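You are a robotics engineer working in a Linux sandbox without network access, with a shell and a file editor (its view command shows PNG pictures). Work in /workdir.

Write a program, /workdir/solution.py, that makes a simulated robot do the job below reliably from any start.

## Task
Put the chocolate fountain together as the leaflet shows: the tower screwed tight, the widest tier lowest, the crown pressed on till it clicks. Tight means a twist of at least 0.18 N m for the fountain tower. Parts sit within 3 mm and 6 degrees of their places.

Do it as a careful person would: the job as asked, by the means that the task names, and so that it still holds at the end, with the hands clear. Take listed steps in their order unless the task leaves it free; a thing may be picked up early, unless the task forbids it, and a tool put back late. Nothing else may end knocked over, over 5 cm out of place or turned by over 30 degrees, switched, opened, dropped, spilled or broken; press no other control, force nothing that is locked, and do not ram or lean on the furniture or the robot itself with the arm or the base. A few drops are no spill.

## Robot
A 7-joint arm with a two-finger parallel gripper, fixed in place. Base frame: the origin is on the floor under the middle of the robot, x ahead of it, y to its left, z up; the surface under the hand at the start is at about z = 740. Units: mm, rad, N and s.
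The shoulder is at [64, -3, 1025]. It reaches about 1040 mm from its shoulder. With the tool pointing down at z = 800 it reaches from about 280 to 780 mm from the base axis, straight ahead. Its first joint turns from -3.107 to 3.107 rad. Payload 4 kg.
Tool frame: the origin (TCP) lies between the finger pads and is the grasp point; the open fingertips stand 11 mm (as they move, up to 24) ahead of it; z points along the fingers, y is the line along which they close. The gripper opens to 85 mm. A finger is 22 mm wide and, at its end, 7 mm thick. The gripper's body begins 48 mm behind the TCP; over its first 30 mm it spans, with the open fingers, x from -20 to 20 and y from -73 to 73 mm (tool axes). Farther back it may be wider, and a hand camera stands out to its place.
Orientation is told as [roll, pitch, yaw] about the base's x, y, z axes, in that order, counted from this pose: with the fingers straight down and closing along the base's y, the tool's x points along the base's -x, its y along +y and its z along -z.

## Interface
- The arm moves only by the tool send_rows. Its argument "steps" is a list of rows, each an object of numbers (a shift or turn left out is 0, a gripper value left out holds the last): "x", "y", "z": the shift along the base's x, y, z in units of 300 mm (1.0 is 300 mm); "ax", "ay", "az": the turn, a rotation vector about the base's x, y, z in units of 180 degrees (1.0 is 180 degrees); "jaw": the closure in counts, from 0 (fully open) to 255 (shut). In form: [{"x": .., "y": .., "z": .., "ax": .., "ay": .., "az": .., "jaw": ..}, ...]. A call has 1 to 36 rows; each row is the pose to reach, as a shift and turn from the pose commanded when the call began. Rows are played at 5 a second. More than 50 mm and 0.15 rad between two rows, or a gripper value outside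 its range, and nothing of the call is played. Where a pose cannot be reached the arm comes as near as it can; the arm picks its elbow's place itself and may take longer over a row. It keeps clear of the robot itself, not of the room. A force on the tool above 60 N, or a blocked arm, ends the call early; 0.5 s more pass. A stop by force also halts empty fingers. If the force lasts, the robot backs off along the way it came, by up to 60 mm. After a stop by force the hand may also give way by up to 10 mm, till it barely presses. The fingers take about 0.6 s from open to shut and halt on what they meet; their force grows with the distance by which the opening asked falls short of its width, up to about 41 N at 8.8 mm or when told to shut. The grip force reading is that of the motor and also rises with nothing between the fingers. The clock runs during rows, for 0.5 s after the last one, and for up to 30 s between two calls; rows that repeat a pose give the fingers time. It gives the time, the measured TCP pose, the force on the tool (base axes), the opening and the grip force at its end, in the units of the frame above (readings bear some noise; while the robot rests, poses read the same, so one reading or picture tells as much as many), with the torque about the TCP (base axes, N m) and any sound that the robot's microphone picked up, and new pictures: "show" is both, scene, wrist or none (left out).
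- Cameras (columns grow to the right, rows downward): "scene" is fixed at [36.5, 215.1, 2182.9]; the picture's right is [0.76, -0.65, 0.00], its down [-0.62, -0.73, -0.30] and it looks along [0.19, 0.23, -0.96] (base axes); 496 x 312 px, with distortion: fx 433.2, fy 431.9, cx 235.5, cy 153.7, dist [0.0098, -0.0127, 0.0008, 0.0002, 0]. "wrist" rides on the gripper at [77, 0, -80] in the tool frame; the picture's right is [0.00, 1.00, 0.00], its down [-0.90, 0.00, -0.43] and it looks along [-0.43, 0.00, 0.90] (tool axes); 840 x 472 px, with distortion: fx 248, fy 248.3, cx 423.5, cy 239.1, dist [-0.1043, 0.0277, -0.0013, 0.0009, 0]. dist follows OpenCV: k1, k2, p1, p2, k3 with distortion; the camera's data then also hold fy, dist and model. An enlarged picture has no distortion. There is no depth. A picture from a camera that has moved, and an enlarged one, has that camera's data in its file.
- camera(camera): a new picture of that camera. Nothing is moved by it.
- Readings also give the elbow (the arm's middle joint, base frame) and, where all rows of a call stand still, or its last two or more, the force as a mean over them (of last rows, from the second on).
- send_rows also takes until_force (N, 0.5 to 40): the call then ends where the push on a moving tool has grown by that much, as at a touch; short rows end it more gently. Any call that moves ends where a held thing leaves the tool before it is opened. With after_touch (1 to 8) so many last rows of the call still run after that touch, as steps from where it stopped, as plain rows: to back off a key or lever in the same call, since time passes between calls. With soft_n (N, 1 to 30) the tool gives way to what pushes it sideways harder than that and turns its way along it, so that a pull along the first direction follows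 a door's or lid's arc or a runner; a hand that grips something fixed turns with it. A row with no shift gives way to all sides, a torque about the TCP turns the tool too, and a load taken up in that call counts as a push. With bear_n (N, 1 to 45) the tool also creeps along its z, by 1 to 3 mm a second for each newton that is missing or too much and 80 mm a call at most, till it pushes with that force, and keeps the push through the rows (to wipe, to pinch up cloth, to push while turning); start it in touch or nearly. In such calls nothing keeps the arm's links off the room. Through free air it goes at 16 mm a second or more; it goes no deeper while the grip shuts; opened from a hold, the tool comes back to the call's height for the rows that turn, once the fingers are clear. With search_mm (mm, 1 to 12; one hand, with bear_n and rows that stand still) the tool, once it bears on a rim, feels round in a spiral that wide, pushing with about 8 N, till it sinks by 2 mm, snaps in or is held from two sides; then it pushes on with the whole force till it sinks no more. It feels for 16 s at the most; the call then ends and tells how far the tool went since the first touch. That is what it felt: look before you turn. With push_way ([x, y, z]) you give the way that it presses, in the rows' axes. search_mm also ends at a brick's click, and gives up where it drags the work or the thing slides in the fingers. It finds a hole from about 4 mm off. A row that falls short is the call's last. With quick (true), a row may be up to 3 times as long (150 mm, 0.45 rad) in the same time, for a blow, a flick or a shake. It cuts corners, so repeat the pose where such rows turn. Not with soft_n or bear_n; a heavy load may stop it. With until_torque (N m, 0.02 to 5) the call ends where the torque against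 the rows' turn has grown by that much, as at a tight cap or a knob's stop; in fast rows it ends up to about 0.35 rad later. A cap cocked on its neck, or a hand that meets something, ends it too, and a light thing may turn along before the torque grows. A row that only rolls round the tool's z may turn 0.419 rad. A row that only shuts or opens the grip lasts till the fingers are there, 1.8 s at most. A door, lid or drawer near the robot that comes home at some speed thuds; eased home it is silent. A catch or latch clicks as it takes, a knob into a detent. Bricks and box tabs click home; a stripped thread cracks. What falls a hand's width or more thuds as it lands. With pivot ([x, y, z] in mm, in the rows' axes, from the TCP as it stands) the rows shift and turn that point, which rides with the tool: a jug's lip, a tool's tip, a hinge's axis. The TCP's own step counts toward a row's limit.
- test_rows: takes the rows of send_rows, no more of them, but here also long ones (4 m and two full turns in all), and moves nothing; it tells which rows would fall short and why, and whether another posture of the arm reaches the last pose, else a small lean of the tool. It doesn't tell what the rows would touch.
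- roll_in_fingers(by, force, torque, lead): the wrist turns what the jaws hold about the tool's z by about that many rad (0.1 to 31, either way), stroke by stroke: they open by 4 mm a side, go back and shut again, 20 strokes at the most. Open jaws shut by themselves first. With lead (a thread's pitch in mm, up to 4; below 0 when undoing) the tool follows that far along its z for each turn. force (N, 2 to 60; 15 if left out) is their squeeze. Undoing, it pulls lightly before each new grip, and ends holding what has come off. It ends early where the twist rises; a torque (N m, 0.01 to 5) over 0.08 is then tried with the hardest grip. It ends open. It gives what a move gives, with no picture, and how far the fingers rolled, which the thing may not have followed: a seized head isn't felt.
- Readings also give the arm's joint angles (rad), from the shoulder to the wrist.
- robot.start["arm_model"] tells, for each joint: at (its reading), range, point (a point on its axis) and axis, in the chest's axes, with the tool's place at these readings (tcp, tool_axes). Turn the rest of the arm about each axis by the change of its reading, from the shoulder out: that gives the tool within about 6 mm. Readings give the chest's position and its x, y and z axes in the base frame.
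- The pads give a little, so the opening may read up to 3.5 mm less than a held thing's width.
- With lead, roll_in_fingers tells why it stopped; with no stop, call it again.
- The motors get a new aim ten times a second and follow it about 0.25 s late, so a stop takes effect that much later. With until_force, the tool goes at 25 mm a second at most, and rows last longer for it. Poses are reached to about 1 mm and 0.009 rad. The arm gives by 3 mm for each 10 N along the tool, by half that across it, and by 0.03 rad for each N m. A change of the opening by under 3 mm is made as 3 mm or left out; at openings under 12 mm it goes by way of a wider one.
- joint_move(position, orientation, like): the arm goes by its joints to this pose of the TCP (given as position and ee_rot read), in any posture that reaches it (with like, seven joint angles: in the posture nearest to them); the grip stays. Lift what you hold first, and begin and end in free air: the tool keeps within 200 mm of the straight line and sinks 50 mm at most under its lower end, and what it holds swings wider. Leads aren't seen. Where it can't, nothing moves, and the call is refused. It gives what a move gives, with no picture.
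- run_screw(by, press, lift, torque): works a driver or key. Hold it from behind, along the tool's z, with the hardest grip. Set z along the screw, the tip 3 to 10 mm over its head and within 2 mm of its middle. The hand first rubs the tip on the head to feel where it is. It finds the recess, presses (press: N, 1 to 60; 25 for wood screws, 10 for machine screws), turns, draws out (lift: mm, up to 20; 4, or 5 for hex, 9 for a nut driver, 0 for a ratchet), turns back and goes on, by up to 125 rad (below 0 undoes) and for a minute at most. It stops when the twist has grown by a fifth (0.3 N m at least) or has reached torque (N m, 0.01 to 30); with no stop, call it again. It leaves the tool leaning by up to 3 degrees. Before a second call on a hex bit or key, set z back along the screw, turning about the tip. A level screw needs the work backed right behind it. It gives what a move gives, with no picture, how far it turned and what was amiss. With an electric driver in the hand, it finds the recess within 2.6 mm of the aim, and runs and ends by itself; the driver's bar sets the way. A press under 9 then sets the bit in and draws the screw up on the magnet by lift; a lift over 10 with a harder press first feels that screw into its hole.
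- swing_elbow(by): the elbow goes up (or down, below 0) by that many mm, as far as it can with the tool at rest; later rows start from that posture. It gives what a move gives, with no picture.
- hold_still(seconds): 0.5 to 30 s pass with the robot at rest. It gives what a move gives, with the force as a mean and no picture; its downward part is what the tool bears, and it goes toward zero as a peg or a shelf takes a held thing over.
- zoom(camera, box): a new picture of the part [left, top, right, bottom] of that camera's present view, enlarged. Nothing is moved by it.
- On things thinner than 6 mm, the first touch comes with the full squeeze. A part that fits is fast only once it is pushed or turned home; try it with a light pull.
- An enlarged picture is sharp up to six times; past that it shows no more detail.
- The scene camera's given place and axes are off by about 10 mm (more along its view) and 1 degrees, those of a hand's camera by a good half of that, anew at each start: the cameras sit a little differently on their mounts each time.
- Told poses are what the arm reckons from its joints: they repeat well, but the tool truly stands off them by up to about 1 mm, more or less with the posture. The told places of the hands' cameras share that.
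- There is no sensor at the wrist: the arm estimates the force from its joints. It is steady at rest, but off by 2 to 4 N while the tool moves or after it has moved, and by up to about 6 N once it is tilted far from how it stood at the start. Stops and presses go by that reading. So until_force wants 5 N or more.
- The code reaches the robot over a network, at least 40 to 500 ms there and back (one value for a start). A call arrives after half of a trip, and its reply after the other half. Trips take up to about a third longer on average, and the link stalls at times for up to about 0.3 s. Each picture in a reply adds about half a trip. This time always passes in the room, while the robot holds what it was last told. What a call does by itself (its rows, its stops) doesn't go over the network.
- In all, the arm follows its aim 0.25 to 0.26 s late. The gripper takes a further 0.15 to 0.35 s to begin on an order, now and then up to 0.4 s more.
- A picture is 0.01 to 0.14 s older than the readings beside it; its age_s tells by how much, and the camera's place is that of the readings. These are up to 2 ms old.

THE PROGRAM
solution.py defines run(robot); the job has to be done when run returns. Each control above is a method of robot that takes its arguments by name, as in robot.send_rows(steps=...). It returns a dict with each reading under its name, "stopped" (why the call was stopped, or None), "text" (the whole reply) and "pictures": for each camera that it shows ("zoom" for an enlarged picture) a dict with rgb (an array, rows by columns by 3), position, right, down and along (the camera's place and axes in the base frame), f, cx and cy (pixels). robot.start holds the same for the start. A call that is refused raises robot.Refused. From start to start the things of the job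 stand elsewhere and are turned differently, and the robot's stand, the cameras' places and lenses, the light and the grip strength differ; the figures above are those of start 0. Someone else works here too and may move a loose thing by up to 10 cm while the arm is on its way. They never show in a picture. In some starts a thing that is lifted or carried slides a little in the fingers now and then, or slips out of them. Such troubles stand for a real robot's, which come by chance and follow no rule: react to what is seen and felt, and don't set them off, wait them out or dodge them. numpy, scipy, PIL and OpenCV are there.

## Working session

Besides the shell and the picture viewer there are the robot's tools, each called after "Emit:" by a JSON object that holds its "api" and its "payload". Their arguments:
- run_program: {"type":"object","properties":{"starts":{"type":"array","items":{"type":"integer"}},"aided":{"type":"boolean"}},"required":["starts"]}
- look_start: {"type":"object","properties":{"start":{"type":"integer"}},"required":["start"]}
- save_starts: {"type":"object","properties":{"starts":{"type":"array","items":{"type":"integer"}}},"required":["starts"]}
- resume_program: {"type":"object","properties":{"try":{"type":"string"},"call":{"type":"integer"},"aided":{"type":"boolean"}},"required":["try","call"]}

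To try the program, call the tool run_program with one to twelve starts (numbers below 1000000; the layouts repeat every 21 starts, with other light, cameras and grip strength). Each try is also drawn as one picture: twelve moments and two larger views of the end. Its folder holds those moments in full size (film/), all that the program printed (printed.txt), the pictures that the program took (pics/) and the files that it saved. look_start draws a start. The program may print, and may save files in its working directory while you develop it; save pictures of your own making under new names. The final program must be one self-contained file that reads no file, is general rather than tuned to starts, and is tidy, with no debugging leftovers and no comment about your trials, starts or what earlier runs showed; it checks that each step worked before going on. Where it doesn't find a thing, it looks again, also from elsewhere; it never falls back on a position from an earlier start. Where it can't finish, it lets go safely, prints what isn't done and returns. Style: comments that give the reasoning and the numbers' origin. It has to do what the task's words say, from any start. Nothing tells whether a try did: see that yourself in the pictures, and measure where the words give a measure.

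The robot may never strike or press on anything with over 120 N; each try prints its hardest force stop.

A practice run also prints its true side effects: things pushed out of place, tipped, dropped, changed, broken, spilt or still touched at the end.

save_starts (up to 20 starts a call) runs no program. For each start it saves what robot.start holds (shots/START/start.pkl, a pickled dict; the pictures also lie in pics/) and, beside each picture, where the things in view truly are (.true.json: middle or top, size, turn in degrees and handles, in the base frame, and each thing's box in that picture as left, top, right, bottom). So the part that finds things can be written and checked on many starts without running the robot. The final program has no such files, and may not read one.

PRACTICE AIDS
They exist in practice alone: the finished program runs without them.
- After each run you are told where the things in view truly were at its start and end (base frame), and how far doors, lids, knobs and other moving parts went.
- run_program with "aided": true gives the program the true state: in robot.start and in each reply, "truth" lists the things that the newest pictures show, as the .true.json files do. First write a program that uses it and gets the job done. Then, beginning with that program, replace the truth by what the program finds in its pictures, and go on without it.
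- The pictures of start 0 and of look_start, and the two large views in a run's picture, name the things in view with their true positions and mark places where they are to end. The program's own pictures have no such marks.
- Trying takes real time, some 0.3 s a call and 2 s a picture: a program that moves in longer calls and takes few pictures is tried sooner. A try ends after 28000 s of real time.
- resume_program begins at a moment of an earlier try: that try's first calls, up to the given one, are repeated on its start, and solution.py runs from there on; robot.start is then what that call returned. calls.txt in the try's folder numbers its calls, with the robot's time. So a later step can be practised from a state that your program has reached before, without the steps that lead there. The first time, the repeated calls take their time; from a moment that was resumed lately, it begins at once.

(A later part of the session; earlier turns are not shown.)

```bash
cd /workdir && cat src/30_finding.py
```

```text
# ------------------------------------------------------------ finding the board and the parts

class Slab(namedtuple('Slab', 'middle yaw half')):
    """The board, or the table's front part: u runs along it, v across and away from the robot."""

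    @property
    def axes(self):
        return np.array([heading(self.yaw), heading(self.yaw + np.pi / 2), UP])

    def point(self, u, v, z=BOARD_Z):
        return np.stack(np.broadcast_arrays(u, v, z), -1) @ self.axes + self.middle * [1, 1, 0]

    def local(self, points):
        return (points - self.middle * [1, 1, 0]) @ self.axes.T

    def beyond(self, points):
        """How far the points are outside its ends and its sides."""
        return np.abs(self.local(points)[..., :2]) - self.half


class Bench(namedtuple('Bench', 'table board leaflet')):
    """What stays put.  The leaflet is given by its lower edge, from which it leans back."""

    def fixtures(self):
        return [Body(shape, self.board.point(*place), UP) for shape, place in FIXTURES.items()]

    def floor(self, points):
        return np.where(self.board.beyond(points).max(-1) < 0, BOARD_Z, TABLE_Z)

    def to_floor(self, points):
        """Signed distance to the board or the table under it."""
        out = np.concatenate([self.board.beyond(points), points[..., 2:] - BOARD_Z], -1)
        box = np.linalg.norm(np.maximum(out, 0), axis=-1) + np.minimum(out.max(-1), 0)
        return np.minimum(box, points[..., 2] - TABLE_Z)

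    def to_leaflet(self, points):
        """It leans back by some 35 degrees; 25 leaves room for error."""
        u, v, z = np.moveaxis(self.leaflet.local(points), -1, 0)
        return np.maximum(np.abs(u) - self.leaflet.half[0], 0.42 * (z - TABLE_Z) - 0.91 * v)

    def rest(self, shape, middle, axis):
        """The body with its middle over that place, let down till it touches."""
        body = Body(shape, middle - axis * shape.height / 2, axis)
        skin = body.skin()
        return body._replace(foot=body.foot + UP * (self.floor(skin) - skin[:, 2]).max())


def rise_across(views, points, measure):
    """For rows of points on the table: how a measure of the colour rises from row to row, as the
    mean along the row.  Steps are clipped, so that a few things lying across count for little."""
    total = count = 0
    for view in views:
        seen = cv2.remap(view.log, view.pixel(points).astype(np.float32), None, cv2.INTER_LINEAR,
                         borderValue=(np.nan,) * 3) @ measure
        rise = np.clip(np.pad(seen[4:] - seen[:-4], ((2, 2), (0, 0))), -0.12, 0.12)
        total, count = total + np.nansum(rise, 1), count + np.isfinite(rise).sum(1)
    return total / np.maximum(count, points.shape[1] / 2)


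def find_table(views, near, yaws, reach):
    """The table's front edge and its two ends: there warm wood meets grey floor or wall.  Gives
    how clear they are, and the table's front part (as deep as parts may lie)."""
    shifts, warmth, best = np.arange(-reach, reach, reach / 60)[:, None], np.array([1, 0, -1]), (-1, None)
    for yaw in yaws:
        frame = Slab(near, yaw, None)
        front = rise_across(views, frame.point(np.arange(-400, 400, 6), shifts - TABLE_HALF[1], TABLE_Z), warmth)
        v = shifts[front.argmax(), 0]
        along = v + np.arange(10, 400, 6) - TABLE_HALF[1]
        ends = [rise_across(views, frame.point(side * (TABLE_HALF[0] - shifts), along, TABLE_Z), warmth)
                for side in (-1, 1)]
        left, right = [shifts[end.argmax(), 0] for end in ends]
        merit = (2 * front.max() + ends[0].max() + ends[1].max()) / 4
        if merit > best[0]:
            best = merit, Slab(frame.point((left - right) / 2, v), yaw, TABLE_HALF - [(left + right) / 2, 0])
    return best


def find_board(views, table):
    """The board lies about midway along the table's front, nearly square to it; it casts a thin shadow."""
    shifts, light, best = np.arange(-35, 35, 1.0)[:, None], np.ones(3) / 3, (-1, None)
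    start = table.point(0, BOARD_HALF[1] + 30 - table.half[1])
    for yaw in table.yaw + np.radians(np.arange(-4, 4.1, 0.25)):
        frame, place, merit = Slab(start, yaw, BOARD_HALF), [], 0
        for k, rows in enumerate((lambda a, b: frame.point(a, b), lambda a, b: frame.point(b, a))):
            along, clear = np.arange(5 - BOARD_HALF[1 - k], BOARD_HALF[1 - k], 3), 0
            for side in (-1, 1):
                points = rows(shifts + side * BOARD_HALF[k], along)
                inside = table.beyond(points)[..., k].max(1) < -8
                clear = clear + np.where(inside, -side * rise_across(views, points, light), -1)
            place.append(shifts[clear.argmax(), 0])
            merit += clear.max() * BOARD_HALF[1 - k]
        if merit > best[0]:
            best = merit, Slab(frame.point(*place), yaw, BOARD_HALF)
    return best[1]


def colour_maps(view, board):
    """How red, blue, grey or dark each pixel is beside the board, which cancels the colour cast."""
    grid = board.point(*np.meshgrid(np.arange(-390, 400, 15), np.arange(-160, 170, 15))).reshape(-1, 3)
    x, y = view.pixel(grid[view.shows(grid)]).astype(int).T
    d = view.log - np.median(view.log[y, x] if len(x) > 50 else view.log.reshape(-1, 3), 0)
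    red, blue, light = d[..., 0] - d[..., 1], d[..., 2] - d[..., :2].mean(2), d.mean(2)
    around = cv2.resize(cv2.medianBlur(np.clip(128 + 60 * light[::8, ::8], 0, 255).astype(np.uint8), 19),
                        light.shape[::-1]) / 60 - 128 / 60
    red, blue, grey, dark = np.clip(np.float32([red / 0.12 - 1, blue / 0.15 - 4, blue / 0.12 - 0.4,
                                                (around - light) / 0.35 - 0.4]), 0, 1)
    return dict(red=red, blue=blue, grey=grey * (1 - blue), dark=dark * (1 - red))


def find_leaflet(views, table, board):
    """The leaflet's lower edge: the front of a grey patch behind the board that is wider than any part."""
    step = 4
    u, v = np.meshgrid(np.arange(15 - table.half[0], table.half[0] - 15, step), np.arange(-130, 330, step), indexing='ij')
    points = table.point(u, v + 100, TABLE_Z)
    seen = np.array([cv2.remap(colour_maps(view, board)['grey'], view.pixel(points).astype(np.float32), None,
                               cv2.INTER_LINEAR, borderValue=np.nan) for view in views])
    grey = np.nansum(seen, 0) > 0.5 * np.isfinite(seen).sum(0) - 0.01          # unseen counts as grey
    grey &= board.local(points)[..., 1] > BOARD_HALF[1]
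    grey = cv2.morphologyEx(cv2.morphologyEx(grey.astype(np.uint8), cv2.MORPH_CLOSE, np.ones((3, 3))), cv2.MORPH_OPEN,
                            cv2.getStructuringElement(cv2.MORPH_ELLIPSE, (15, 15)))
    front = points[np.arange(len(u)), np.where(grey.any(1), grey.argmax(1), -1)]
    best = None, None
    for i, j in itertools.combinations(range(0, len(front), 6), 2):
        edge = Slab(front[i], np.arctan2(*(front[j] - front[i])[1::-1]), None)
        off = edge.local(front)[:, 1]
        on = (np.abs(off) < 5) & (table.local(front)[:, 1] < table.half[1])
        merit = on.sum() - 3 * (off < -10).sum()
        if on.any() and (best[0] is None or merit > best[0]):
            low, high = edge.local(front[on])[[0, -1], 0]
            best = merit, Slab(edge.point((low + high) / 2, 0), edge.yaw, np.array([(high - low) / 2 + 25, 0]))
    return best[1] or Slab(table.point(0, table.half[1]), table.yaw, table.half)


class Search:
    """Looks for parts in a set of views.  Colour proposes places, edges decide; what has been
    found is painted out, so that it isn't taken for something else."""

    def __init__(self, views, bench, known=()):
        self.views, self.bench, self.board, self.known = views, bench, bench.board, []
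        self.colours = [colour_maps(view, bench.board) for view in views]
        for view, maps in zip(views, self.colours):
            # Floor, wall and leaflet are grey or dark as well.
            below = view.on_level(np.moveaxis(np.indices(view.rgb.shape[:2])[::-1], 0, -1), TABLE_Z)
            off = np.abs(bench.table.local(below)[..., :2] - [0, 200]) > bench.table.half + [-3, 197]
            for name in ('grey', 'dark'):
                maps[name][off.any(-1) | (bench.to_leaflet(below) < 5)] = np.nan
        for body in known:
            self.paint_out(body)

    def paint_out(self, body):
        self.known.append(body)
        for view, maps in zip(self.views, self.colours):
            hull = cv2.convexHull(np.clip(view.pixel(body.skin()), -2000, 2000).astype(np.int32))
            for colour in maps.values():
                cv2.fillConvexPoly(colour, hull, np.nan)

    def share(self, colour, points):
        """For sets of points: the mean of that colour over those that show."""
        total = count = 0
        for view, maps in zip(self.views, self.colours):
            value = cv2.remap(maps[colour], view.pixel(points).astype(np.float32), None,
                              cv2.INTER_NEAREST, borderValue=np.nan)
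            total, count = total + np.nansum(value, 1), count + np.isfinite(value).sum(1)
        return total / np.maximum(count, 0.6 * points.shape[1])

    def seeds(self, shape, axes, number):
        """The places and axes where the part's colour fills its outline best, and not its surroundings."""
        u, v = np.meshgrid(np.arange(-460, 461, 7.0), np.arange(-215, 331, 7.0))
        places, merits = self.board.point(u, v).reshape(-1, 3), []
        places[:, 2] = self.bench.floor(places)
        for axis in axes:
            body = Body(shape, -axis * shape.height / 2, axis)
            lift, colour = -UP * body.lowest(), shape.colour
            skin, out = body.skin(), heading(np.arange(16) * np.pi / 8)
            inside = skin[np.linspace(0, len(skin) - 1, 24).astype(int)]
            around = skin[(skin @ out.T).argmax(0)] + 9 * out
            if shape is TOWER and abs(axis[2]) > 0.9:
                # Upright steel mirrors the board; only the bore stands out.
                colour, inside, around = 'dark', UP * shape.height / 2 + 7 * out, UP * shape.height / 2 + 22 * out
            merit = self.share(colour, places[:, None] + lift + inside[::4])
            some = merit > 0.3
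            merit[some] = (self.share(colour, places[some, None] + lift + inside)
                           - 0.7 * self.share(colour, places[some, None] + lift + around)) if some.any() else 0
            merits.append(merit * some)
        merits = np.array(merits)
        for _ in range(number):
            k, i = np.unravel_index(merits.argmax(), merits.shape)
            if merits[k, i] < 0.25:
                return
            merits[:, np.linalg.norm(places - places[i], axis=1) < 0.7 * shape.radius + 6] = 0
            yield places[i], axes[k]

    def variants(self, shape, place, axis):
        """The ways in which the part may rest there; over the board's edge it leans outward."""
        if abs(axis[2]) < 0.9:
            axes = [sign * turn(UP * a) @ axis + UP * pitch for sign in (1, -1) for a in (-0.07, 0, 0.07)
                    for pitch in (-0.08, 0, 0.08)]
            if shape.height < 2 * shape.radius:
                axes = [turn(UP * a) @ axis for a in np.arange(12) * np.pi / 6]
            return [self.bench.rest(shape, place, unit(a)) for a in axes]
        bodies = [self.bench.rest(shape, place, axis)]
        if shape is RING:
            bodies.append(bodies[0]._replace(foot=bodies[0].foot + 8 * UP))        # on its stand
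        outward = self.board.axes[:2] * np.sign(self.board.local(place)[:2, None])
        outward = list(outward[self.board.beyond(place) > -20])
        for out in outward + [unit(a + b) for a, b in itertools.combinations(outward, 2)]:
            bodies += [self.bench.rest(shape, place, turn_onto(UP, unit(UP + s * out)) @ axis)
                       for s in (0.15, 0.3, 0.45, 0.65) if s < 16 / shape.radius]
        return bodies

    def find(self, shape, axes, number=1):
        """The best fits of that shape, so many at most."""
        fits = []
        for place, axis in self.seeds(shape, axes, 5 + 2 * number):
            tries = []
            for body in self.variants(shape, place, axis):
                reach = 10 + shape.size / 10
                slid = [slide(body, view, reach, self.known) for view in self.views
                        if len(view.edges_of(body, self.known)[0]) > 0.5 * len(body.outline(view.eye)[0])]
                tries += sorted(slid, key=lambda t: -t[0])[:1]
            for _, body in sorted(tries, key=lambda t: -t[0])[:2]:
                fits.append(fit(body, self.views, self.known, slack=(10, 10, 3), lean=0.1))
        if shape is TOWER and fits:
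            fits.append(best_fit(max(fits, key=self.merit).body, self.views, self.known, (5, 5, 3), 0.04))
        found = []
        for seen in sorted(fits, key=lambda f: -self.merit(f)):
            if len(found) < number and self.merit(seen) > 0.45 and self.is_free(seen.body):
                found.append(seen)
                self.paint_out(seen.body)
        return found

    def merit(self, seen):
        # The tiers differ in nothing but the skirt's rim.
        return min(seen.match, seen.marks) if seen.body.shape in TIERS else seen.match

    def is_free(self, body):
        """Whether the body rests on the board or the table and runs through nothing known."""
        skin = body.skin()
        return -5 < self.bench.to_floor(skin).min() < 12 and all(
            np.linalg.norm(body.middle - other.middle) > 0.7 * (body.shape.radius + other.shape.radius)
            and other.distance(skin).min() > -5 for other in self.known)


LYING = list(heading(np.arange(24) * np.pi / 24))
```

```bash
cd /workdir && cat src/40_arm.py src/50_planning.py
```

```text
# --------------------------------------------------------------------------------- the arm

REST = np.diag([-1.0, 1.0, -1.0])      # the tool's axes at roll = pitch = yaw = 0
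WRIST_BACK = 310.0                     # from the TCP to the sixth joint, as in the arm's model


def tool_axes(z, x):
    """Tool orientations with the fingers along z and the camera as far as may be toward x."""
    z = unit(z)
    y = unit(np.cross(z, x))
    return np.stack([np.cross(y, z), y, z], -1)


def leaning(azimuth, tilt):
    """The fingers lean from straight down toward the azimuth; the camera is on the upper side."""
    out = heading(azimuth)
    return tool_axes(out * np.sin(tilt) - UP * np.cos(tilt), out * np.cos(tilt) + UP * np.sin(tilt))


def pad_points(gap):
    """The corners and edges of the finger pads, in the tool frame."""
    tip = tip_ahead(gap)
    return np.array([(x, side * (gap / 2 + y), tip - z) for x in (-11, 0, 11) for side in (-1, 1)
                     for y, z in ((0, 0), (7.5, 0), (0, 12), (12.5, 7), (12.5, 20), (0, 26), (12.5, 33))])


def hand_balls(gap):
    """Balls (x, y, z, radius) in the tool frame that cover the hand behind the pads.  Read off
    pictures of the hand from two sides, with the fingers open, half shut and shut."""
    tip, y = tip_ahead(gap), gap / 2
    knuckle, elbow = np.array([y + 24, tip - 47]), np.array([57 + gap / 14, -62 - gap / 4])
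    balls = []
    for side in (-1, 1):
        for a, b, xs, r in (([y + 7, tip - 42], knuckle, (-6, 6), 8), (knuckle, elbow, (-6, 6), 8),
                            ([y + 7, tip - 45], [13, -78], (-13, 13), 7)):
            balls += [(x, side * b_y, b_z, r) for x in xs for b_y, b_z in np.linspace(a, b, 4)]
        balls += [(x, side * 14, -56, 8) for x in (-12, 0, 12)] + [(0, side * 14, -70, 21), (0, side * 30, -86, 21)]
    balls += [(x, 0, -56, 8) for x in (-12, 0, 12)]
    balls += [(27 * np.cos(t), 27 * np.sin(t), -110, 13) for t in np.arange(8) * np.pi / 4]
    balls += [(0, 0, -z, 40) for z in range(130, 250, 28)] + [(0, 0, -272, 50), (0, 0, -WRIST_BACK, 66)]
    balls += [(-43, 0, -93, 17), (-43, 0, -108, 17)]                        # cable box
    balls += [(79, 0, -98, 19), (62, 0, -104, 10), (48, 0, -110, 10)]       # camera and its stalk
    balls += [(x, y, -152, 18) for x in (42, 62) for y in (-34, -11, 11, 34)]   # the wrist's own housing
    return np.array(balls, float)


def placed(points, p, R):
    """Tool-frame points in the base frame, for one pose or many."""
    return p[..., None, :] + points @ np.swapaxes(R, -1, -2)


LINK_RADII = np.array([55.0, 62, 56, 52, 50, 50])


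def link_centres(elbow, wrist):
    """Where the balls stand that cover the upper arm's end, the elbow and the forearm."""
    return np.stack([0.75 * elbow] + [elbow + s * (wrist - elbow) for s in (0, 0.2, 0.4, 0.6, 0.8)], -2)


def to_mast(points):
    """Distance to the robot's own mast and the head on it, as triangulated from scene pictures."""
    return np.minimum(np.linalg.norm(points[..., :2] - [-60, 175], axis=-1) - 35,
                      np.linalg.norm(points - [-40, 190, 1540], axis=-1) - 115)


class Arm:
    """The robot's readings, kinematics and plain moves."""

    def __init__(self, robot):
        self.robot = robot
        model, chest = robot.start['arm_model'], np.array(robot.start['chest position'])
        self.zero, self.points, self.axes = np.array(model['at']), model['point'] + chest, unit(model['axis'])
        self.tcp, self.tool = model['tcp'] + chest, Rotation.from_matrix(np.transpose(model['tool_axes'])).as_matrix()
        self.limits = np.array(model['range'])
        upright = self.forward(np.zeros(7))[2][0]
        self.shoulder = np.r_[upright[0, :2], upright[1, 2]]
        self.upper, self.fore = upright[3, 2] - upright[1, 2], upright[5, 2] - upright[3, 2]
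        self.mount, self.heard = np.zeros(6), ''
        self.note(robot.start)

    def note(self, reply):
        self.reply = reply
        self.p = np.array(reply['position'], float)
        self.R = Rotation.from_euler('xyz', reply['ee_rot']).as_matrix() @ REST
        self.q, self.gap = np.array(reply['joint angles']), reply['finger_gap']
        self.heard += str(reply.get('heard', ''))
        if reply.get('heard') or (reply.get('stopped') and 'the force o' not in reply['stopped']): log('  NOTE', reply['clock'], reply.get('heard'), reply['stopped'], self.p, self.gap)  # DEV
        return reply

    def forward(self, q):
        """TCP, tool axes and joint places for rows of joint angles."""
        q = np.atleast_2d(q)
        R, shift, joints = np.eye(3)[None], np.zeros((len(q), 3)), []
        for i in range(7):
            joints.append(R @ self.points[i] + shift)
            R = R @ turn(np.outer(q[:, i] - self.zero[i], self.axes[i]))
            shift = joints[-1] - R @ self.points[i]
        return R @ self.tcp + shift, R @ self.tool, np.stack(joints, 1)

    def postures(self, p, R):
        """Six postures for each pose (wrist bent either way; elbow up or swung away from the mast),
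        their costs, and the balls round their links.  The cost grows near a joint's stop, near the
        mast and near a singularity: at all of these the arm would move its elbow unasked."""
        wrist = p - WRIST_BACK * R[..., 2] - self.shoulder
        reach, out = np.linalg.norm(wrist, axis=-1), np.hypot(wrist[..., 0], wrist[..., 1])
        q4 = np.arccos(np.clip((reach ** 2 - self.upper ** 2 - self.fore ** 2) / (2 * self.upper * self.fore), -1, 1))
        postures = []
        for q3 in (0.0, -0.55, -1.1):
            aside = np.arcsin(np.clip(-self.fore * np.sin(q4) * np.sin(q3) / out, -1, 1))
            q1 = np.arctan2(wrist[..., 1], wrist[..., 0]) - aside
            q2 = (np.arctan2(out * np.cos(aside), wrist[..., 2])
                  - np.arctan2(self.fore * np.sin(q4) * np.cos(q3), self.upper + self.fore * np.cos(q4)))
            forearm = (turn(np.outer(q1, UP)) @ turn(np.outer(q2, [0, 1, 0])) @ turn(-q3 * UP)
                       @ turn(np.outer(q4, [0, 1, 0])))
            W = np.swapaxes(forearm, -1, -2) @ R * [-1, -1, 1]
            postures += [np.stack([q1, q2, q3 + 0 * q1, q4, -np.arctan2(s * W[..., 1, 2], s * W[..., 0, 2]),
                                   s * np.arccos(np.clip(W[..., 2, 2], -1, 1)),
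                                   -np.arctan2(s * W[..., 2, 1], -s * W[..., 2, 0])], -1) for s in (1, -1)]
        q = np.array(postures)
        elbow = self.upper * (heading(q[..., 0]) * np.sin(q[..., 1:2]) + UP * np.cos(q[..., 1:2]))
        links = self.shoulder + link_centres(elbow, wrist)
        mast = (to_mast(links) - LINK_RADII).min(-1)
        room = np.minimum(q - self.limits[:, 0], self.limits[:, 1] - q).min(-1)
        cost = (8 * np.maximum(0.3 - room, 0) + 8 * np.maximum(0.45 - np.abs(q[..., 5]), 0) - 0.5 * q[..., 2]
                + 8 * np.maximum(0.55 - q4, 0) + 0.02 * np.maximum(280 - out, 0) + 0.05 * np.maximum(40 - mast, 0))
        return q, np.where((room > 0.07) & (q4 > 0.25) & (out > 200) & (mast > 12), cost, np.inf), links

    def rows(self, poses, gap=None, **options):
        """Plays poses (p, R) as rows.  Rows count from the pose last commanded, which differs from
        the measured one only by the arm's sag; so counting from the measured pose cancels that."""
        steps = []
        for p, R in poses:
            values = np.r_[(p - self.p) / 300, Rotation.from_matrix(R @ self.R.T).as_rotvec() / np.pi]
            steps.append(dict(zip(('x', 'y', 'z', 'ax', 'ay', 'az'), values.tolist())))
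            if gap is not None:
                steps[-1]['jaw'] = int(np.clip(round((85 - gap) / 0.335), 0, 255))   # 0.335 mm a count
        return self.note(self.robot.send_rows(steps=steps, **options))

    def line(self, p, R=None, stride=30.0, **options):
        """Goes straight to a pose, stride mm to a row; tells whether the call was stopped."""
        R = self.R if R is None else R
        spin = Rotation.from_matrix(R @ self.R.T).as_rotvec()
        n = int(min(max(np.linalg.norm(p - self.p) / stride, np.linalg.norm(spin) / 0.1), 35)) + 1
        poses = [(self.p + s * (p - self.p), turn(s * spin) @ self.R) for s in np.arange(1, n + 1) / n]
        return bool(self.rows(poses, **options)['stopped'])

    def set_gap(self, gap):
        self.rows([(self.p, self.R)], gap=gap)

    def swing(self, q, pose=None):
        """Goes to a posture along the straight line in joint space, which the planner has checked;
        in short legs, so that the arm keeps to it.  pose: where the TCP is to end exactly."""
        legs = np.linspace(self.q, q, int(np.abs(q - self.q).max() / 0.8) + 2)
        for start, end in zip(legs, legs[1:]):
            ps, Rs, _ = self.forward(np.linspace(start, end, 33)[1:])
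            p, R = pose if pose is not None and np.allclose(end, q) else (ps[-1], Rs[-1])
            try:
                self.note(self.robot.joint_move(position=p.tolist(), like=end.tolist(),
                                                orientation=Rotation.from_matrix(R @ REST).as_euler('xyz').tolist()))
            except self.robot.Refused:
                log('REFUSED', start, end)  # DEV
                self.rows(list(zip(ps[:-1], Rs[:-1])) + [(p, R)])
            if self.reply['stopped'] or np.abs(self.q - end).max() > 0.3: log('  SWING', end, self.q, self.reply['stopped'])  # DEV
            if self.reply['stopped'] or np.linalg.norm(self.p - p) > 25:
                raise Trouble('the arm fell short on its way: %s' % self.reply['stopped'])

    def look(self, points=None, margin=10.0):
        """An enlarged wrist picture that takes in the points; without any, the whole view."""
        box = [0, 0, 840, 472]
        if points is not None:
            # The told lens: f = 248 px and barrel distortion; the box is given in its picture.
            c = ((points - self.p) @ self.R - CAMERA_AT - self.mount[:3]) @ CAMERA_AXES.T
            xy = np.clip(c[:, :2] / np.maximum(c[:, 2:], 20), [-1.9, -1.1], [1.9, 1.1])
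            r2 = np.minimum((xy * xy).sum(1, keepdims=True), 3)
            uv = [423.5, 239.1] + 248 * xy * (1 - 0.1043 * r2 + 0.0277 * r2 * r2)
            half = (uv.max(0) - uv.min(0)) / 2 + 248 * margin / max(c[:, 2].mean(), 50)
            half = np.array([420, 236]) * np.clip((half / [420, 236]).max(), 1 / 6, 1)
            middle = np.clip((uv.max(0) + uv.min(0)) / 2, half, [840, 472] - half)
            box = np.round(np.r_[middle - half, middle + half]).astype(int).tolist()
        picture = self.robot.zoom(camera='wrist', box=box)['pictures']['zoom']
        # The arm may have settled a little since the last reading; the picture has its present pose.
        self.R = Rotation.from_matrix(np.transpose([picture[k] for k in ('right', 'down', 'along')]) @ CAMERA_AXES).as_matrix()
        self.p = picture['position'] - self.R @ CAMERA_AT
        return View(picture, (self.p, self.R), self.gap, self.mount)


# -------------------------------------------------------------------------------- planning

# held: the part in the tool's frame; width: what the fingers close on.
Grip = namedtuple('Grip', 'held width cost')
Plan = namedtuple('Plan', 'cost p R q')
HAND_MARGIN, LINK_MARGIN = 28.0, 10.0      # kept clear on the way; joint moves stray by less

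# Where a part may be gripped round its axis: from, to (heights), the width there, and the lowest
# height that a fingertip may have without touching the skirt or what the part is set on.
BANDS = {RING: [(0, 6, 48, -3)], SLEEVE: [(0, 22, 42, 2.5)], CROWN: [(20, 28, 58, 3)],
         AUGER: [(180, 202, 14, 182)], TOWER: [(h - 20, h + 20, 34, 0) for h in (100, 75, 125, 150, 170)],
         **{tier: [(tier.height - 14.5, tier.height, 44.4, tier.height - 13.5)] for tier in TIERS}}


def round_grips(shape, tilts):
    """Grips with the part's axis between the pads, at a tilt (degrees) to the fingers; a positive
    tilt has the camera on the part's upper side."""
    for rank, (low, high, width, floor) in enumerate(BANDS[shape]):
        for tilt, depth, extra in itertools.product(np.radians(tilts), (11, 6), (0, 4)):
            sin, cos = np.sin(tilt), np.cos(tilt)
            height = max((low + high) / 2, floor + 11 * abs(sin) + depth * cos) + extra
            # The longer the line of contact, the less the part can swivel between the pads.
            along = np.linspace(low, high, 21) - height
            share = np.mean((np.abs(along * sin) < 11) & (-along * cos < depth))
            if share > 0.2 and (depth == 11 or abs(sin) > 0.7) and (not extra or high - low < 30):
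                axis = np.array([sin, 0, -cos])
                held = Body(shape, UP * (tip_ahead(width) - depth) - height * axis, axis)
                # The foot of a long part has to find its seat, so the camera had better see it.
                edges = View.planned(np.zeros(3), np.eye(3), width).edges_of(held)[0]
                blind = shape.height > 100 and not ((edges - held.foot) @ axis < 15).any()
                yield Grip(held, width, 2 * (1 - share) + 0.15 * rank + 0.7 * (depth < 11) + blind)


def wall_grips():
    """The bowl is wider than the hand opens, so its wall is pinched, 22 mm down from the rim."""
    rim, down = np.array([91.0, 0, 41.2]), unit([-26.2, 0, -40.5])
    for swivel, side in itertools.product((0, -0.3, 0.3, -0.55, 0.55), (1, -1)):
        R = tool_axes(down, np.array([0, side, 0])) @ turn([0, swivel, 0])
        p = rim + (22 - 10 * abs(swivel)) * down - tip_ahead(4) * R[:, 2]
        yield Grip(Body(BOWL, np.zeros(3), UP).seen_from(p, R), 4.0, 2 * abs(swivel))


def poses_onto(body, held, count=36):
    """All round the body's axis: the tool poses at which the held part would be that body."""
    R = turn(np.outer(np.arange(count) * 2 * np.pi / count, body.axis)) @ turn_onto(held.axis, body.axis)
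    return body.foot - R @ held.foot, R


def way_in(R):
    """The direction from which the open fingers come: as near to from above as their plane allows."""
    return unit(UP - R[..., 1] * R[..., 2, 1:2])


def penalty(clear, least, ample):
    return np.where(clear < least, np.inf, 2 * np.maximum((ample - clear) / (ample - least), 0) ** 2)


class Planner:
    """Knows where everything stands, and picks poses and ways that keep clear of it."""

    def __init__(self, arm):
        self.arm, self.bench = arm, None
        self.loose, self.built = [], []
        self.surveyed = False

    def shift_stack(self, shift):
        self.built = [body._replace(foot=body.foot + shift * [1, 1, 0]) for body in self.built]

    def to_room(self, points):
        """Distance to the leaflet and to the walls that may rise just beyond the table's ends."""
        if self.bench is None:
            return np.full(points.shape[:-1], np.inf)
        return np.minimum(WALL_GAP - self.bench.table.beyond(points)[..., 0], self.bench.to_leaflet(points))

    def to_things(self, points, but=None):
        """Distance to whatever is nearest.  Before the survey, nothing is taller than the auger."""
        own = np.minimum(to_mast(points), np.hypot(*np.moveaxis(points[..., :2] - self.arm.shoulder[:2], -1, 0)) - 110)
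        clear = np.minimum(self.to_room(points), own)
        if not self.surveyed:
            return np.minimum(clear, points[..., 2] - BOARD_Z - AUGER.height)
        clear = np.minimum(clear, self.bench.to_floor(points))
        for body in self.loose + self.built + self.bench.fixtures():
            near = np.square(points - body.middle).sum(-1) < (body.shape.size + 90) ** 2
            if body is not but and near.any():
                d = body.distance(points[near])
                clear[near] = np.minimum(clear[near], np.where(d > 58, np.inf, d))
        return clear

    def hand_cost(self, p, R, gap, but=None):
        """The pads may pass close by things; the rest of the hand is less well known."""
        balls = hand_balls(gap)
        pads = self.to_things(placed(pad_points(gap), p, R), but).min(-1)
        rest = (self.to_things(placed(balls[:, :3], p, R)) - balls[:, 3]).min(-1)
        return penalty(pads, 1.2, 6) + penalty(rest, 2, 22)

    def held_cost(self, p, R, held):
        return 0.0 if held is None else penalty(self.to_things(placed(held.skin(20), p, R)).min(-1), 12, 20)

    def best(self, stops, R, extra=0.0, gaps=(85,), but=None, travel=0.15):
        """The cheapest of many candidates.  Each is an orientation and a few stops along a straight
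        move, all reached in one posture; the plan is for the first stop."""
        cost = 0
        for p in stops:
            q, more, links = self.arm.postures(p, R)
            cost = np.maximum(cost, more + penalty((self.to_room(links) - LINK_RADII).min(-1), 15, 60))
            first = q if p is stops[0] else first
            cost[np.abs(q - first).max(-1) > 1.3] = np.inf
        cost = cost + travel * np.abs(first - self.arm.q).sum(-1)
        kind, cost = cost.argmin(0), cost.min(0) + extra
        for p, gap in zip(stops[::-1], (list(gaps) * len(stops))[len(stops) - 1::-1]):
            live = np.isfinite(cost)
            if live.any():
                cost[live] += self.hand_cost(p[live], R[live], gap, but) / len(stops) * 2
        i = cost.argmin()
        return Plan(cost[i], stops[0][i], R[i], first[kind[i], i])

    def plan_pick(self, body, grip, opening):
        p, R = poses_onto(body, grip.held)
        # The pads must close level enough not to scoop the part up, and the hand stays above it.
        extra = np.where((np.abs(R[:, 2, 1]) < 0.75) & (R[:, 2, 2] < 0.1), 1.5 * R[:, 2, 1] ** 2, np.inf)
        stops = [p + d * way_in(R) for d in (STAND_OFF, 25, 12, 0, 0)]
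        return self.best(stops, R, extra, [opening] * 4 + [grip.width], but=body)

    def plan_place(self, seat, rise, held, width, travel=0.15):
        """The part comes down onto its seat from rise mm above it."""
        p, R = poses_onto(seat, held)
        stops = [p + UP * rise * s for s in (1, 0.66, 0.33, 0)] + [p - 30 * R[..., 2]]
        return self.best(stops, R, 0.0, [width] * 3 + [min(width + 14, 85)] * 2, travel=travel)

    def choose_grip(self, body, grips, seats):
        """The grip that serves best both where the part lies and at one of the seats (body, rise)."""
        best = np.inf, None
        for grip in sorted(grips, key=lambda g: g.cost):
            if grip.cost > best[0]:
                break
            for play in (18, 9):
                pick = self.plan_pick(body, grip, grip.width + play)
                cost = grip.cost + pick.cost + 1.2 * (play < 18)
                for seat, rise in seats if cost < best[0] else ():
                    total = cost + self.plan_place(seat, rise, grip.held, grip.width, travel=0).cost
                    if total < best[0]:
                        best = total, (grip, grip.width + play, pick, seat)
        return best

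    def clearances(self, q, held):
        """For postures: the TCP, the tool's axes, and the clearance of the hand and of the links."""
        arm = self.arm
        p, R, joints = arm.forward(q)
        points = pad_points(arm.gap) if held is None else np.vstack([pad_points(arm.gap), held.skin(20)])
        balls = np.vstack([hand_balls(arm.gap), np.c_[points, np.zeros(len(points))]])
        links = arm.shoulder + link_centres(joints[:, 3] - arm.shoulder, joints[:, 5] - arm.shoulder)
        return (p, R, (self.to_things(placed(balls[:, :3], p, R)) - balls[:, 3]).min(-1),
                (np.minimum(self.to_room(links) - 10, to_mast(links)) - LINK_RADII).min(-1))

    def way_is_clear(self, start, end, held, first, last):
        """Checks the straight line between two postures.  The margins taper off toward the first
        and the last posture of a route, which may be close to things."""
        p, R, hand, links = self.clearances(np.linspace(start, end, int(np.abs(end - start).max() / 0.05) + 3), held)
        gone = np.r_[0, np.cumsum(np.linalg.norm(np.diff(p, axis=0), axis=1))]
        margin, least = HAND_MARGIN, LINK_MARGIN
        if first:
            margin, least = np.minimum(margin, hand[0] - 3 + 0.07 * gone), min(least, links[0] - 2)
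        if last:
            margin, least = np.minimum(margin, hand[-1] - 3 + 0.07 * (gone[-1] - gone)), min(least, links[-1] - 2)
        upright = held is None or (R @ held.axis)[:, 2].min() > min((R @ held.axis)[[0, -1], 2]) - 0.5
        return (hand > margin).all() and links.min() > least and upright

    def waypoints(self, p, R, q, held, strays):
        """Clear postures round a pose: higher, further back, further in, turned straight out from
        the shoulder, and so many strays that are drawn at random."""
        draw = np.random.default_rng(strays).standard_normal
        steps = np.array(list(itertools.product((0, 70, 150, 240, 330), (0, 70), (0, 120))))
        places = p + steps @ [UP, -R[:, 2], unit((self.arm.shoulder + [250, 250, 0] - p) * [1, 1, 0])]
        turned = leaning(np.arctan2(*(p - self.arm.shoulder)[1::-1]), 0.2)
        qs, cost, _ = self.arm.postures(
            np.vstack([places, places[8:], p + 150 * UP + 110 * draw((strays, 3))]),
            np.concatenate([[R] * 20 + [turned] * 12, turn(0.5 * draw((strays + 1, 3)))[1:] @ R]))
        kind = (0.2 * cost + np.abs(qs - q).sum(-1)).argmin(0)
        qs = np.array([q] + [qs[k, i] for i, k in enumerate(kind) if np.isfinite(cost[k, i])])
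        _, _, hand, links = self.clearances(qs, held)
        return list(qs[(hand > HAND_MARGIN) & (links > LINK_MARGIN)])

    def route(self, plan, held=None):
        """The shortest chain of postures to the plan's.  Legs are checked only once they are wanted."""
        arm = self.arm
        if self.way_is_clear(arm.q, plan.q, held, True, True):
            return [plan.q]
        for strays in (0, 40, 120):
            nodes = np.array([arm.q] + self.waypoints(arm.p, arm.R, arm.q, held, strays)
                             + self.waypoints(*plan[1:], held, strays) + [plan.q])
            lengths = np.linalg.norm((nodes[:, None] - nodes) * [1, 1, 0.5, 1, 0.5, 0.5, 0.3], axis=-1) ** 1.2 + 0.25
            checked = set()
            for _ in range(250 + 5 * strays):
                before = dijkstra(lengths, indices=0, return_predecessors=True)[1]
                if before[-1] < 0:
                    break
                path = [len(nodes) - 1]
                while path[0]:
                    path.insert(0, before[path[0]])
                for leg in zip(path, path[1:]):
                    if leg not in checked and not self.way_is_clear(*nodes[list(leg)], held, leg[0] == 0, leg[1] == path[-1]):
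                        lengths[leg] = np.inf
                        break
                    checked.add(leg)
                else:
                    if strays: log('  strays', strays, _)  # DEV
                    return nodes[path[1:]]
        raise NoWay('there is no clear way for the arm')

    def go(self, plan, held=None):
        if not np.isfinite(plan.cost):
            raise NoWay('the place is out of reach')
        *vias, end = self.route(plan, held)
        if held is not None and vias: log('  route', len(vias), np.abs(np.diff([self.arm.q] + vias + [end], axis=0)).sum(0))  # DEV
        for q in vias:
            self.arm.swing(q)
        self.arm.swing(end, (plan.p, plan.R))
```

```bash
cd /workdir && cat src/60_scout.py
```

```text
# --------------------------------------------------------------------------- looking around

# Views of the motor for the camera's calibration, far apart in direction, distance and place in
# the picture: azimuth from straight out, tilt, distance, spot.  The last ones are spares.
CALIBRATION_VIEWS = [(0, 0.45, 420, (0, -0.3)), (-0.8, 0.8, 310, (0.45, -0.3)), (0.5, 0.75, 310, (-0.45, -0.2)),
                     (1.3, 0.15, 270, (0.3, 0)), (-1.4, 0.2, 270, (-0.3, -0.35)),
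                     (-0.5, 0.1, 300, (0.4, 0.2)), (0.7, 0.3, 350, (-0.4, 0.1)), (-0.2, 0.7, 340, (0, 0.1))]
# Rounds of the survey, each looking from elsewhere: the camera's (u, v) over the board, the tool's
# tilt, and the (v from, v to) that the picture takes in.
SURVEY_ROUNDS = [[(200, -80, 0.35, -225, 225), (170, 0, 0.75, 20, 330), (-170, 0, 0.75, 20, 330), (-200, -80, 0.35, -225, 225)],
                 [(-290, 40, 0.4, -200, 200), (0, -140, 0.45, -225, 225), (290, 40, 0.4, -200, 200)],
                 [(90, 90, 0.4, -120, 300), (-90, 90, 0.4, -120, 300), (-320, -130, 0.4, -225, 150), (320, -130, 0.4, -225, 150)]]


class Scout:
    """Takes the camera round, and keeps the planner's picture of the table up to date."""

    def __init__(self, planner):
        self.planner, self.arm = planner, planner.arm

    def go_to_see(self, point, azimuth, tilt, distance, spot=(0, 0), held=None):
        """Puts the camera where it sees the point at that spot of its picture (in focal lengths),
        or as nearly so as the arm and the room allow.  Tells whether it got there."""
        changes = np.array(list(itertools.product((0, -0.2, 0.2, -0.4, 0.4), (0, -0.12, 0.12, 0.25), (0, -0.1, 0.1, 0.25))))
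        R = np.array([leaning(azimuth + a, tilt + t) for a, t, _ in changes])
        rays = R @ unit(np.r_[spot, 1] @ CAMERA_AXES)
        p = point - distance * (1 + changes[:, 2:]) * rays - R @ CAMERA_AT
        return self.go_to_best(p, R, np.abs(changes) @ [2, 4, 5], held, 0.15)

    def go_to_best(self, p, R, cost, held, travel):
        planner = self.planner
        try:
            planner.go(planner.best([p], R, cost + planner.held_cost(p, R, held), [self.arm.gap], travel=travel), held)
        except NoWay:
            log('no way to see', p[0])  # DEV
            return False
        return True

    def sight(self, body, others, held=None):
        """Close views of the body's top from two sides.  If it can, the hand doesn't turn for them:
        the camera's errors are then the same as on a held part, and cancel."""
        arm, views = self.arm, []
        home, level, aside = arm.p, arm.R, unit(arm.R[:, 1] * [1, 1, 0])
        turned = np.array([leaning(a, tilt) for a in np.arange(12) * np.pi / 6 for tilt in (0.3, 0.8)])
        for side in (1, -1):
            shifts = np.array(list(itertools.product((20, 40, 70, 110), (0, -35, 35, -70, 70, -120, 120))))
            rays = turned @ unit(np.array([0.55 * side, -0.35, 1]) @ CAMERA_AXES)
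            p = np.vstack([home + shifts @ [side * aside, np.cross(UP, aside)]]
                          + [body.top - distance * rays - turned @ CAMERA_AT for distance in (240, 340)])
            R = np.array([level] * len(shifts) + 2 * list(turned))
            counts = []
            for pose in zip(p, R):
                view = View.planned(*pose, arm.gap)
                view.held = held and held.moved(*pose)
                counts.append(np.sum(view.edges_of(body, others)[0][:, 2] > body.top[2] - 25))
            share = np.array(counts) / max(*counts, 1)
            cost = np.r_[np.linalg.norm(shifts, axis=1) / 80, np.repeat([3, 3.5], len(turned))] + 6 * (1 - share)
            if self.go_to_best(p, R, np.where(share > 0.4, cost, np.inf), held, 0.5):
                log('  vantage', (arm.p - home) @ aside, (arm.p - home) @ np.cross(UP, aside), angle(arm.R[:, 2], level[:, 2]), max(counts))  # DEV
                skin = body.skin()
                views.append(arm.look(skin[skin[:, 2] > body.top[2] - 30], 12))
                views[-1].held = held and held.moved(arm.p, arm.R)
        if not views:
            raise Trouble('there is no place from which to see the %s' % body.shape.name)
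        return views

    def get_bearings(self):
        """Finds the table and the motor, and calibrates the wrist camera on the motor."""
        arm, planner = self.arm, self.planner
        # The scene camera is aimed at the work; its picture is too coarse for more than that.
        scene = arm.robot.start['pictures']['scene']
        aim = scene['position'] + np.array(scene['along']) * (BOARD_Z - scene['position'][2]) / scene['along'][2]
        out = np.arctan2(*(aim - arm.shoulder)[1::-1])
        # The hand may start beside a wall, so it first comes in and up without turning.
        arm.line(arm.shoulder + 380 * heading(out) + 85 * UP, stride=40)
        for aside in (0, 0.15, -0.15, 0.3, -0.3):
            R = leaning(out + aside, 0.3)
            planner.go(planner.best([(arm.shoulder + 420 * heading(out + aside) + 260 * UP - R @ CAMERA_AT)[None]], R[None]))
            arm.mount[:] = 0
            overview = arm.look()
            merit, table = find_table([overview], aim + 70 * heading(out), out + np.radians(np.arange(-150, -29)), 180)
            board = Slab(table.point(0, BOARD_HALF[1] + 30 - table.half[1]), table.yaw, BOARD_HALF)
            planner.bench = Bench(table, board, Slab(board.point(0, BOARD_HALF[1] + 15), table.yaw, table.half))
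            seeds = list(Search([overview], planner.bench).seeds(MOTOR, [UP], 1))
            log('table', merit, table.middle, np.degrees(table.yaw), table.half, 'motor', seeds)  # DEV
            if merit < 0.04 or not seeds:
                continue
            motor, views = Body(MOTOR, np.r_[seeds[0][0][:2], BOARD_Z], UP), []
            for azimuth, *rest in CALIBRATION_VIEWS:
                if len(views) < 5 and self.go_to_see(motor.at(80), out + azimuth, *rest):
                    views.append(arm.look(motor.skin(30), 25))
            motor, misfit = calibrate(motor, views) if views else (motor, np.inf)
            log('calibrated', misfit, arm.mount[:3], np.degrees(arm.mount[3:]), motor.foot)  # DEV
            if misfit < 5:       # standard deviations
                planner.built, self.overview = [motor], overview
                return
        raise Trouble('the motor is not to be seen')

    def sweep(self, places, held=None):
        board, views = self.planner.bench.board, []
        for u, v, tilt, near, far in places:
            point, eye = board.point(u, (near + far) / 2), board.point(u, v, BOARD_Z + 470)
            x, y, z = CAMERA_AXES @ ((point - eye) @ leaning(board.yaw + np.pi / 2, tilt))
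            if self.go_to_see(point, board.yaw + np.pi / 2, tilt, np.linalg.norm(point - eye), (x / z, y / z), held):
                views.append(self.arm.look(board.point(*np.meshgrid([u - 270, u + 270], [near, far])).reshape(-1, 3), 0))
        return views

    def find_stack(self, views):
        """The motor, with all that is on it, may have been moved by up to 100 mm."""
        if not views:
            raise Trouble('there is no place from which to see the motor')
        built = self.planner.built
        widest = max(built, key=lambda body: body.shape.radius)
        others = [body for body in built if body is not widest]
        fits = [fit(slide(widest, view, 125, others)[1], views, slack=(10, 10, 1), lean=0.01) for view in views]
        seen = max(fits, key=lambda f: f.marks)
        log('stack', seen.match, seen.marks, seen.body.foot - widest.foot)  # DEV
        if seen.marks < 0.35:
            raise Trouble('the motor is not to be seen')
        self.planner.shift_stack(seen.body.foot - widest.foot)

    def survey(self, wanted):
        """Finds the wanted shapes (a list with repeats), looking from further places while any is missing."""
        planner, views, found = self.planner, [], []
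        for places in SURVEY_ROUNDS:
            views += self.sweep(places)
            if not views:
                continue
            if not planner.surveyed:
                table, wide = planner.bench.table, views + [self.overview]
                table = find_table(wide, table.middle, table.yaw + np.radians(np.arange(-3, 3.1, 0.2)), 45)[1]
                board = find_board(views, table)
                planner.bench = Bench(table, board, find_leaflet(wide, table, board))
            self.find_stack(views)
            search, found = Search(views, planner.bench, planner.built + planner.bench.fixtures()[:2]), []
            # What is easily told by colour or size goes first and is then out of the way.
            for shape in [BOWL, RING, CROWN] + TIERS + [AUGER, TOWER, SLEEVE]:
                if shape in wanted:
                    found += search.find(shape, LYING + [UP] if shape is TOWER else [UP], wanted.count(shape))
            planner.loose, planner.surveyed = [seen.body for seen in found], True
            for seen in found: log('  found', show(seen.body), search.merit(seen))  # DEV
            dbg('survey', views, search.known)  # DEV
            if len(found) == len(wanted):
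                break
```

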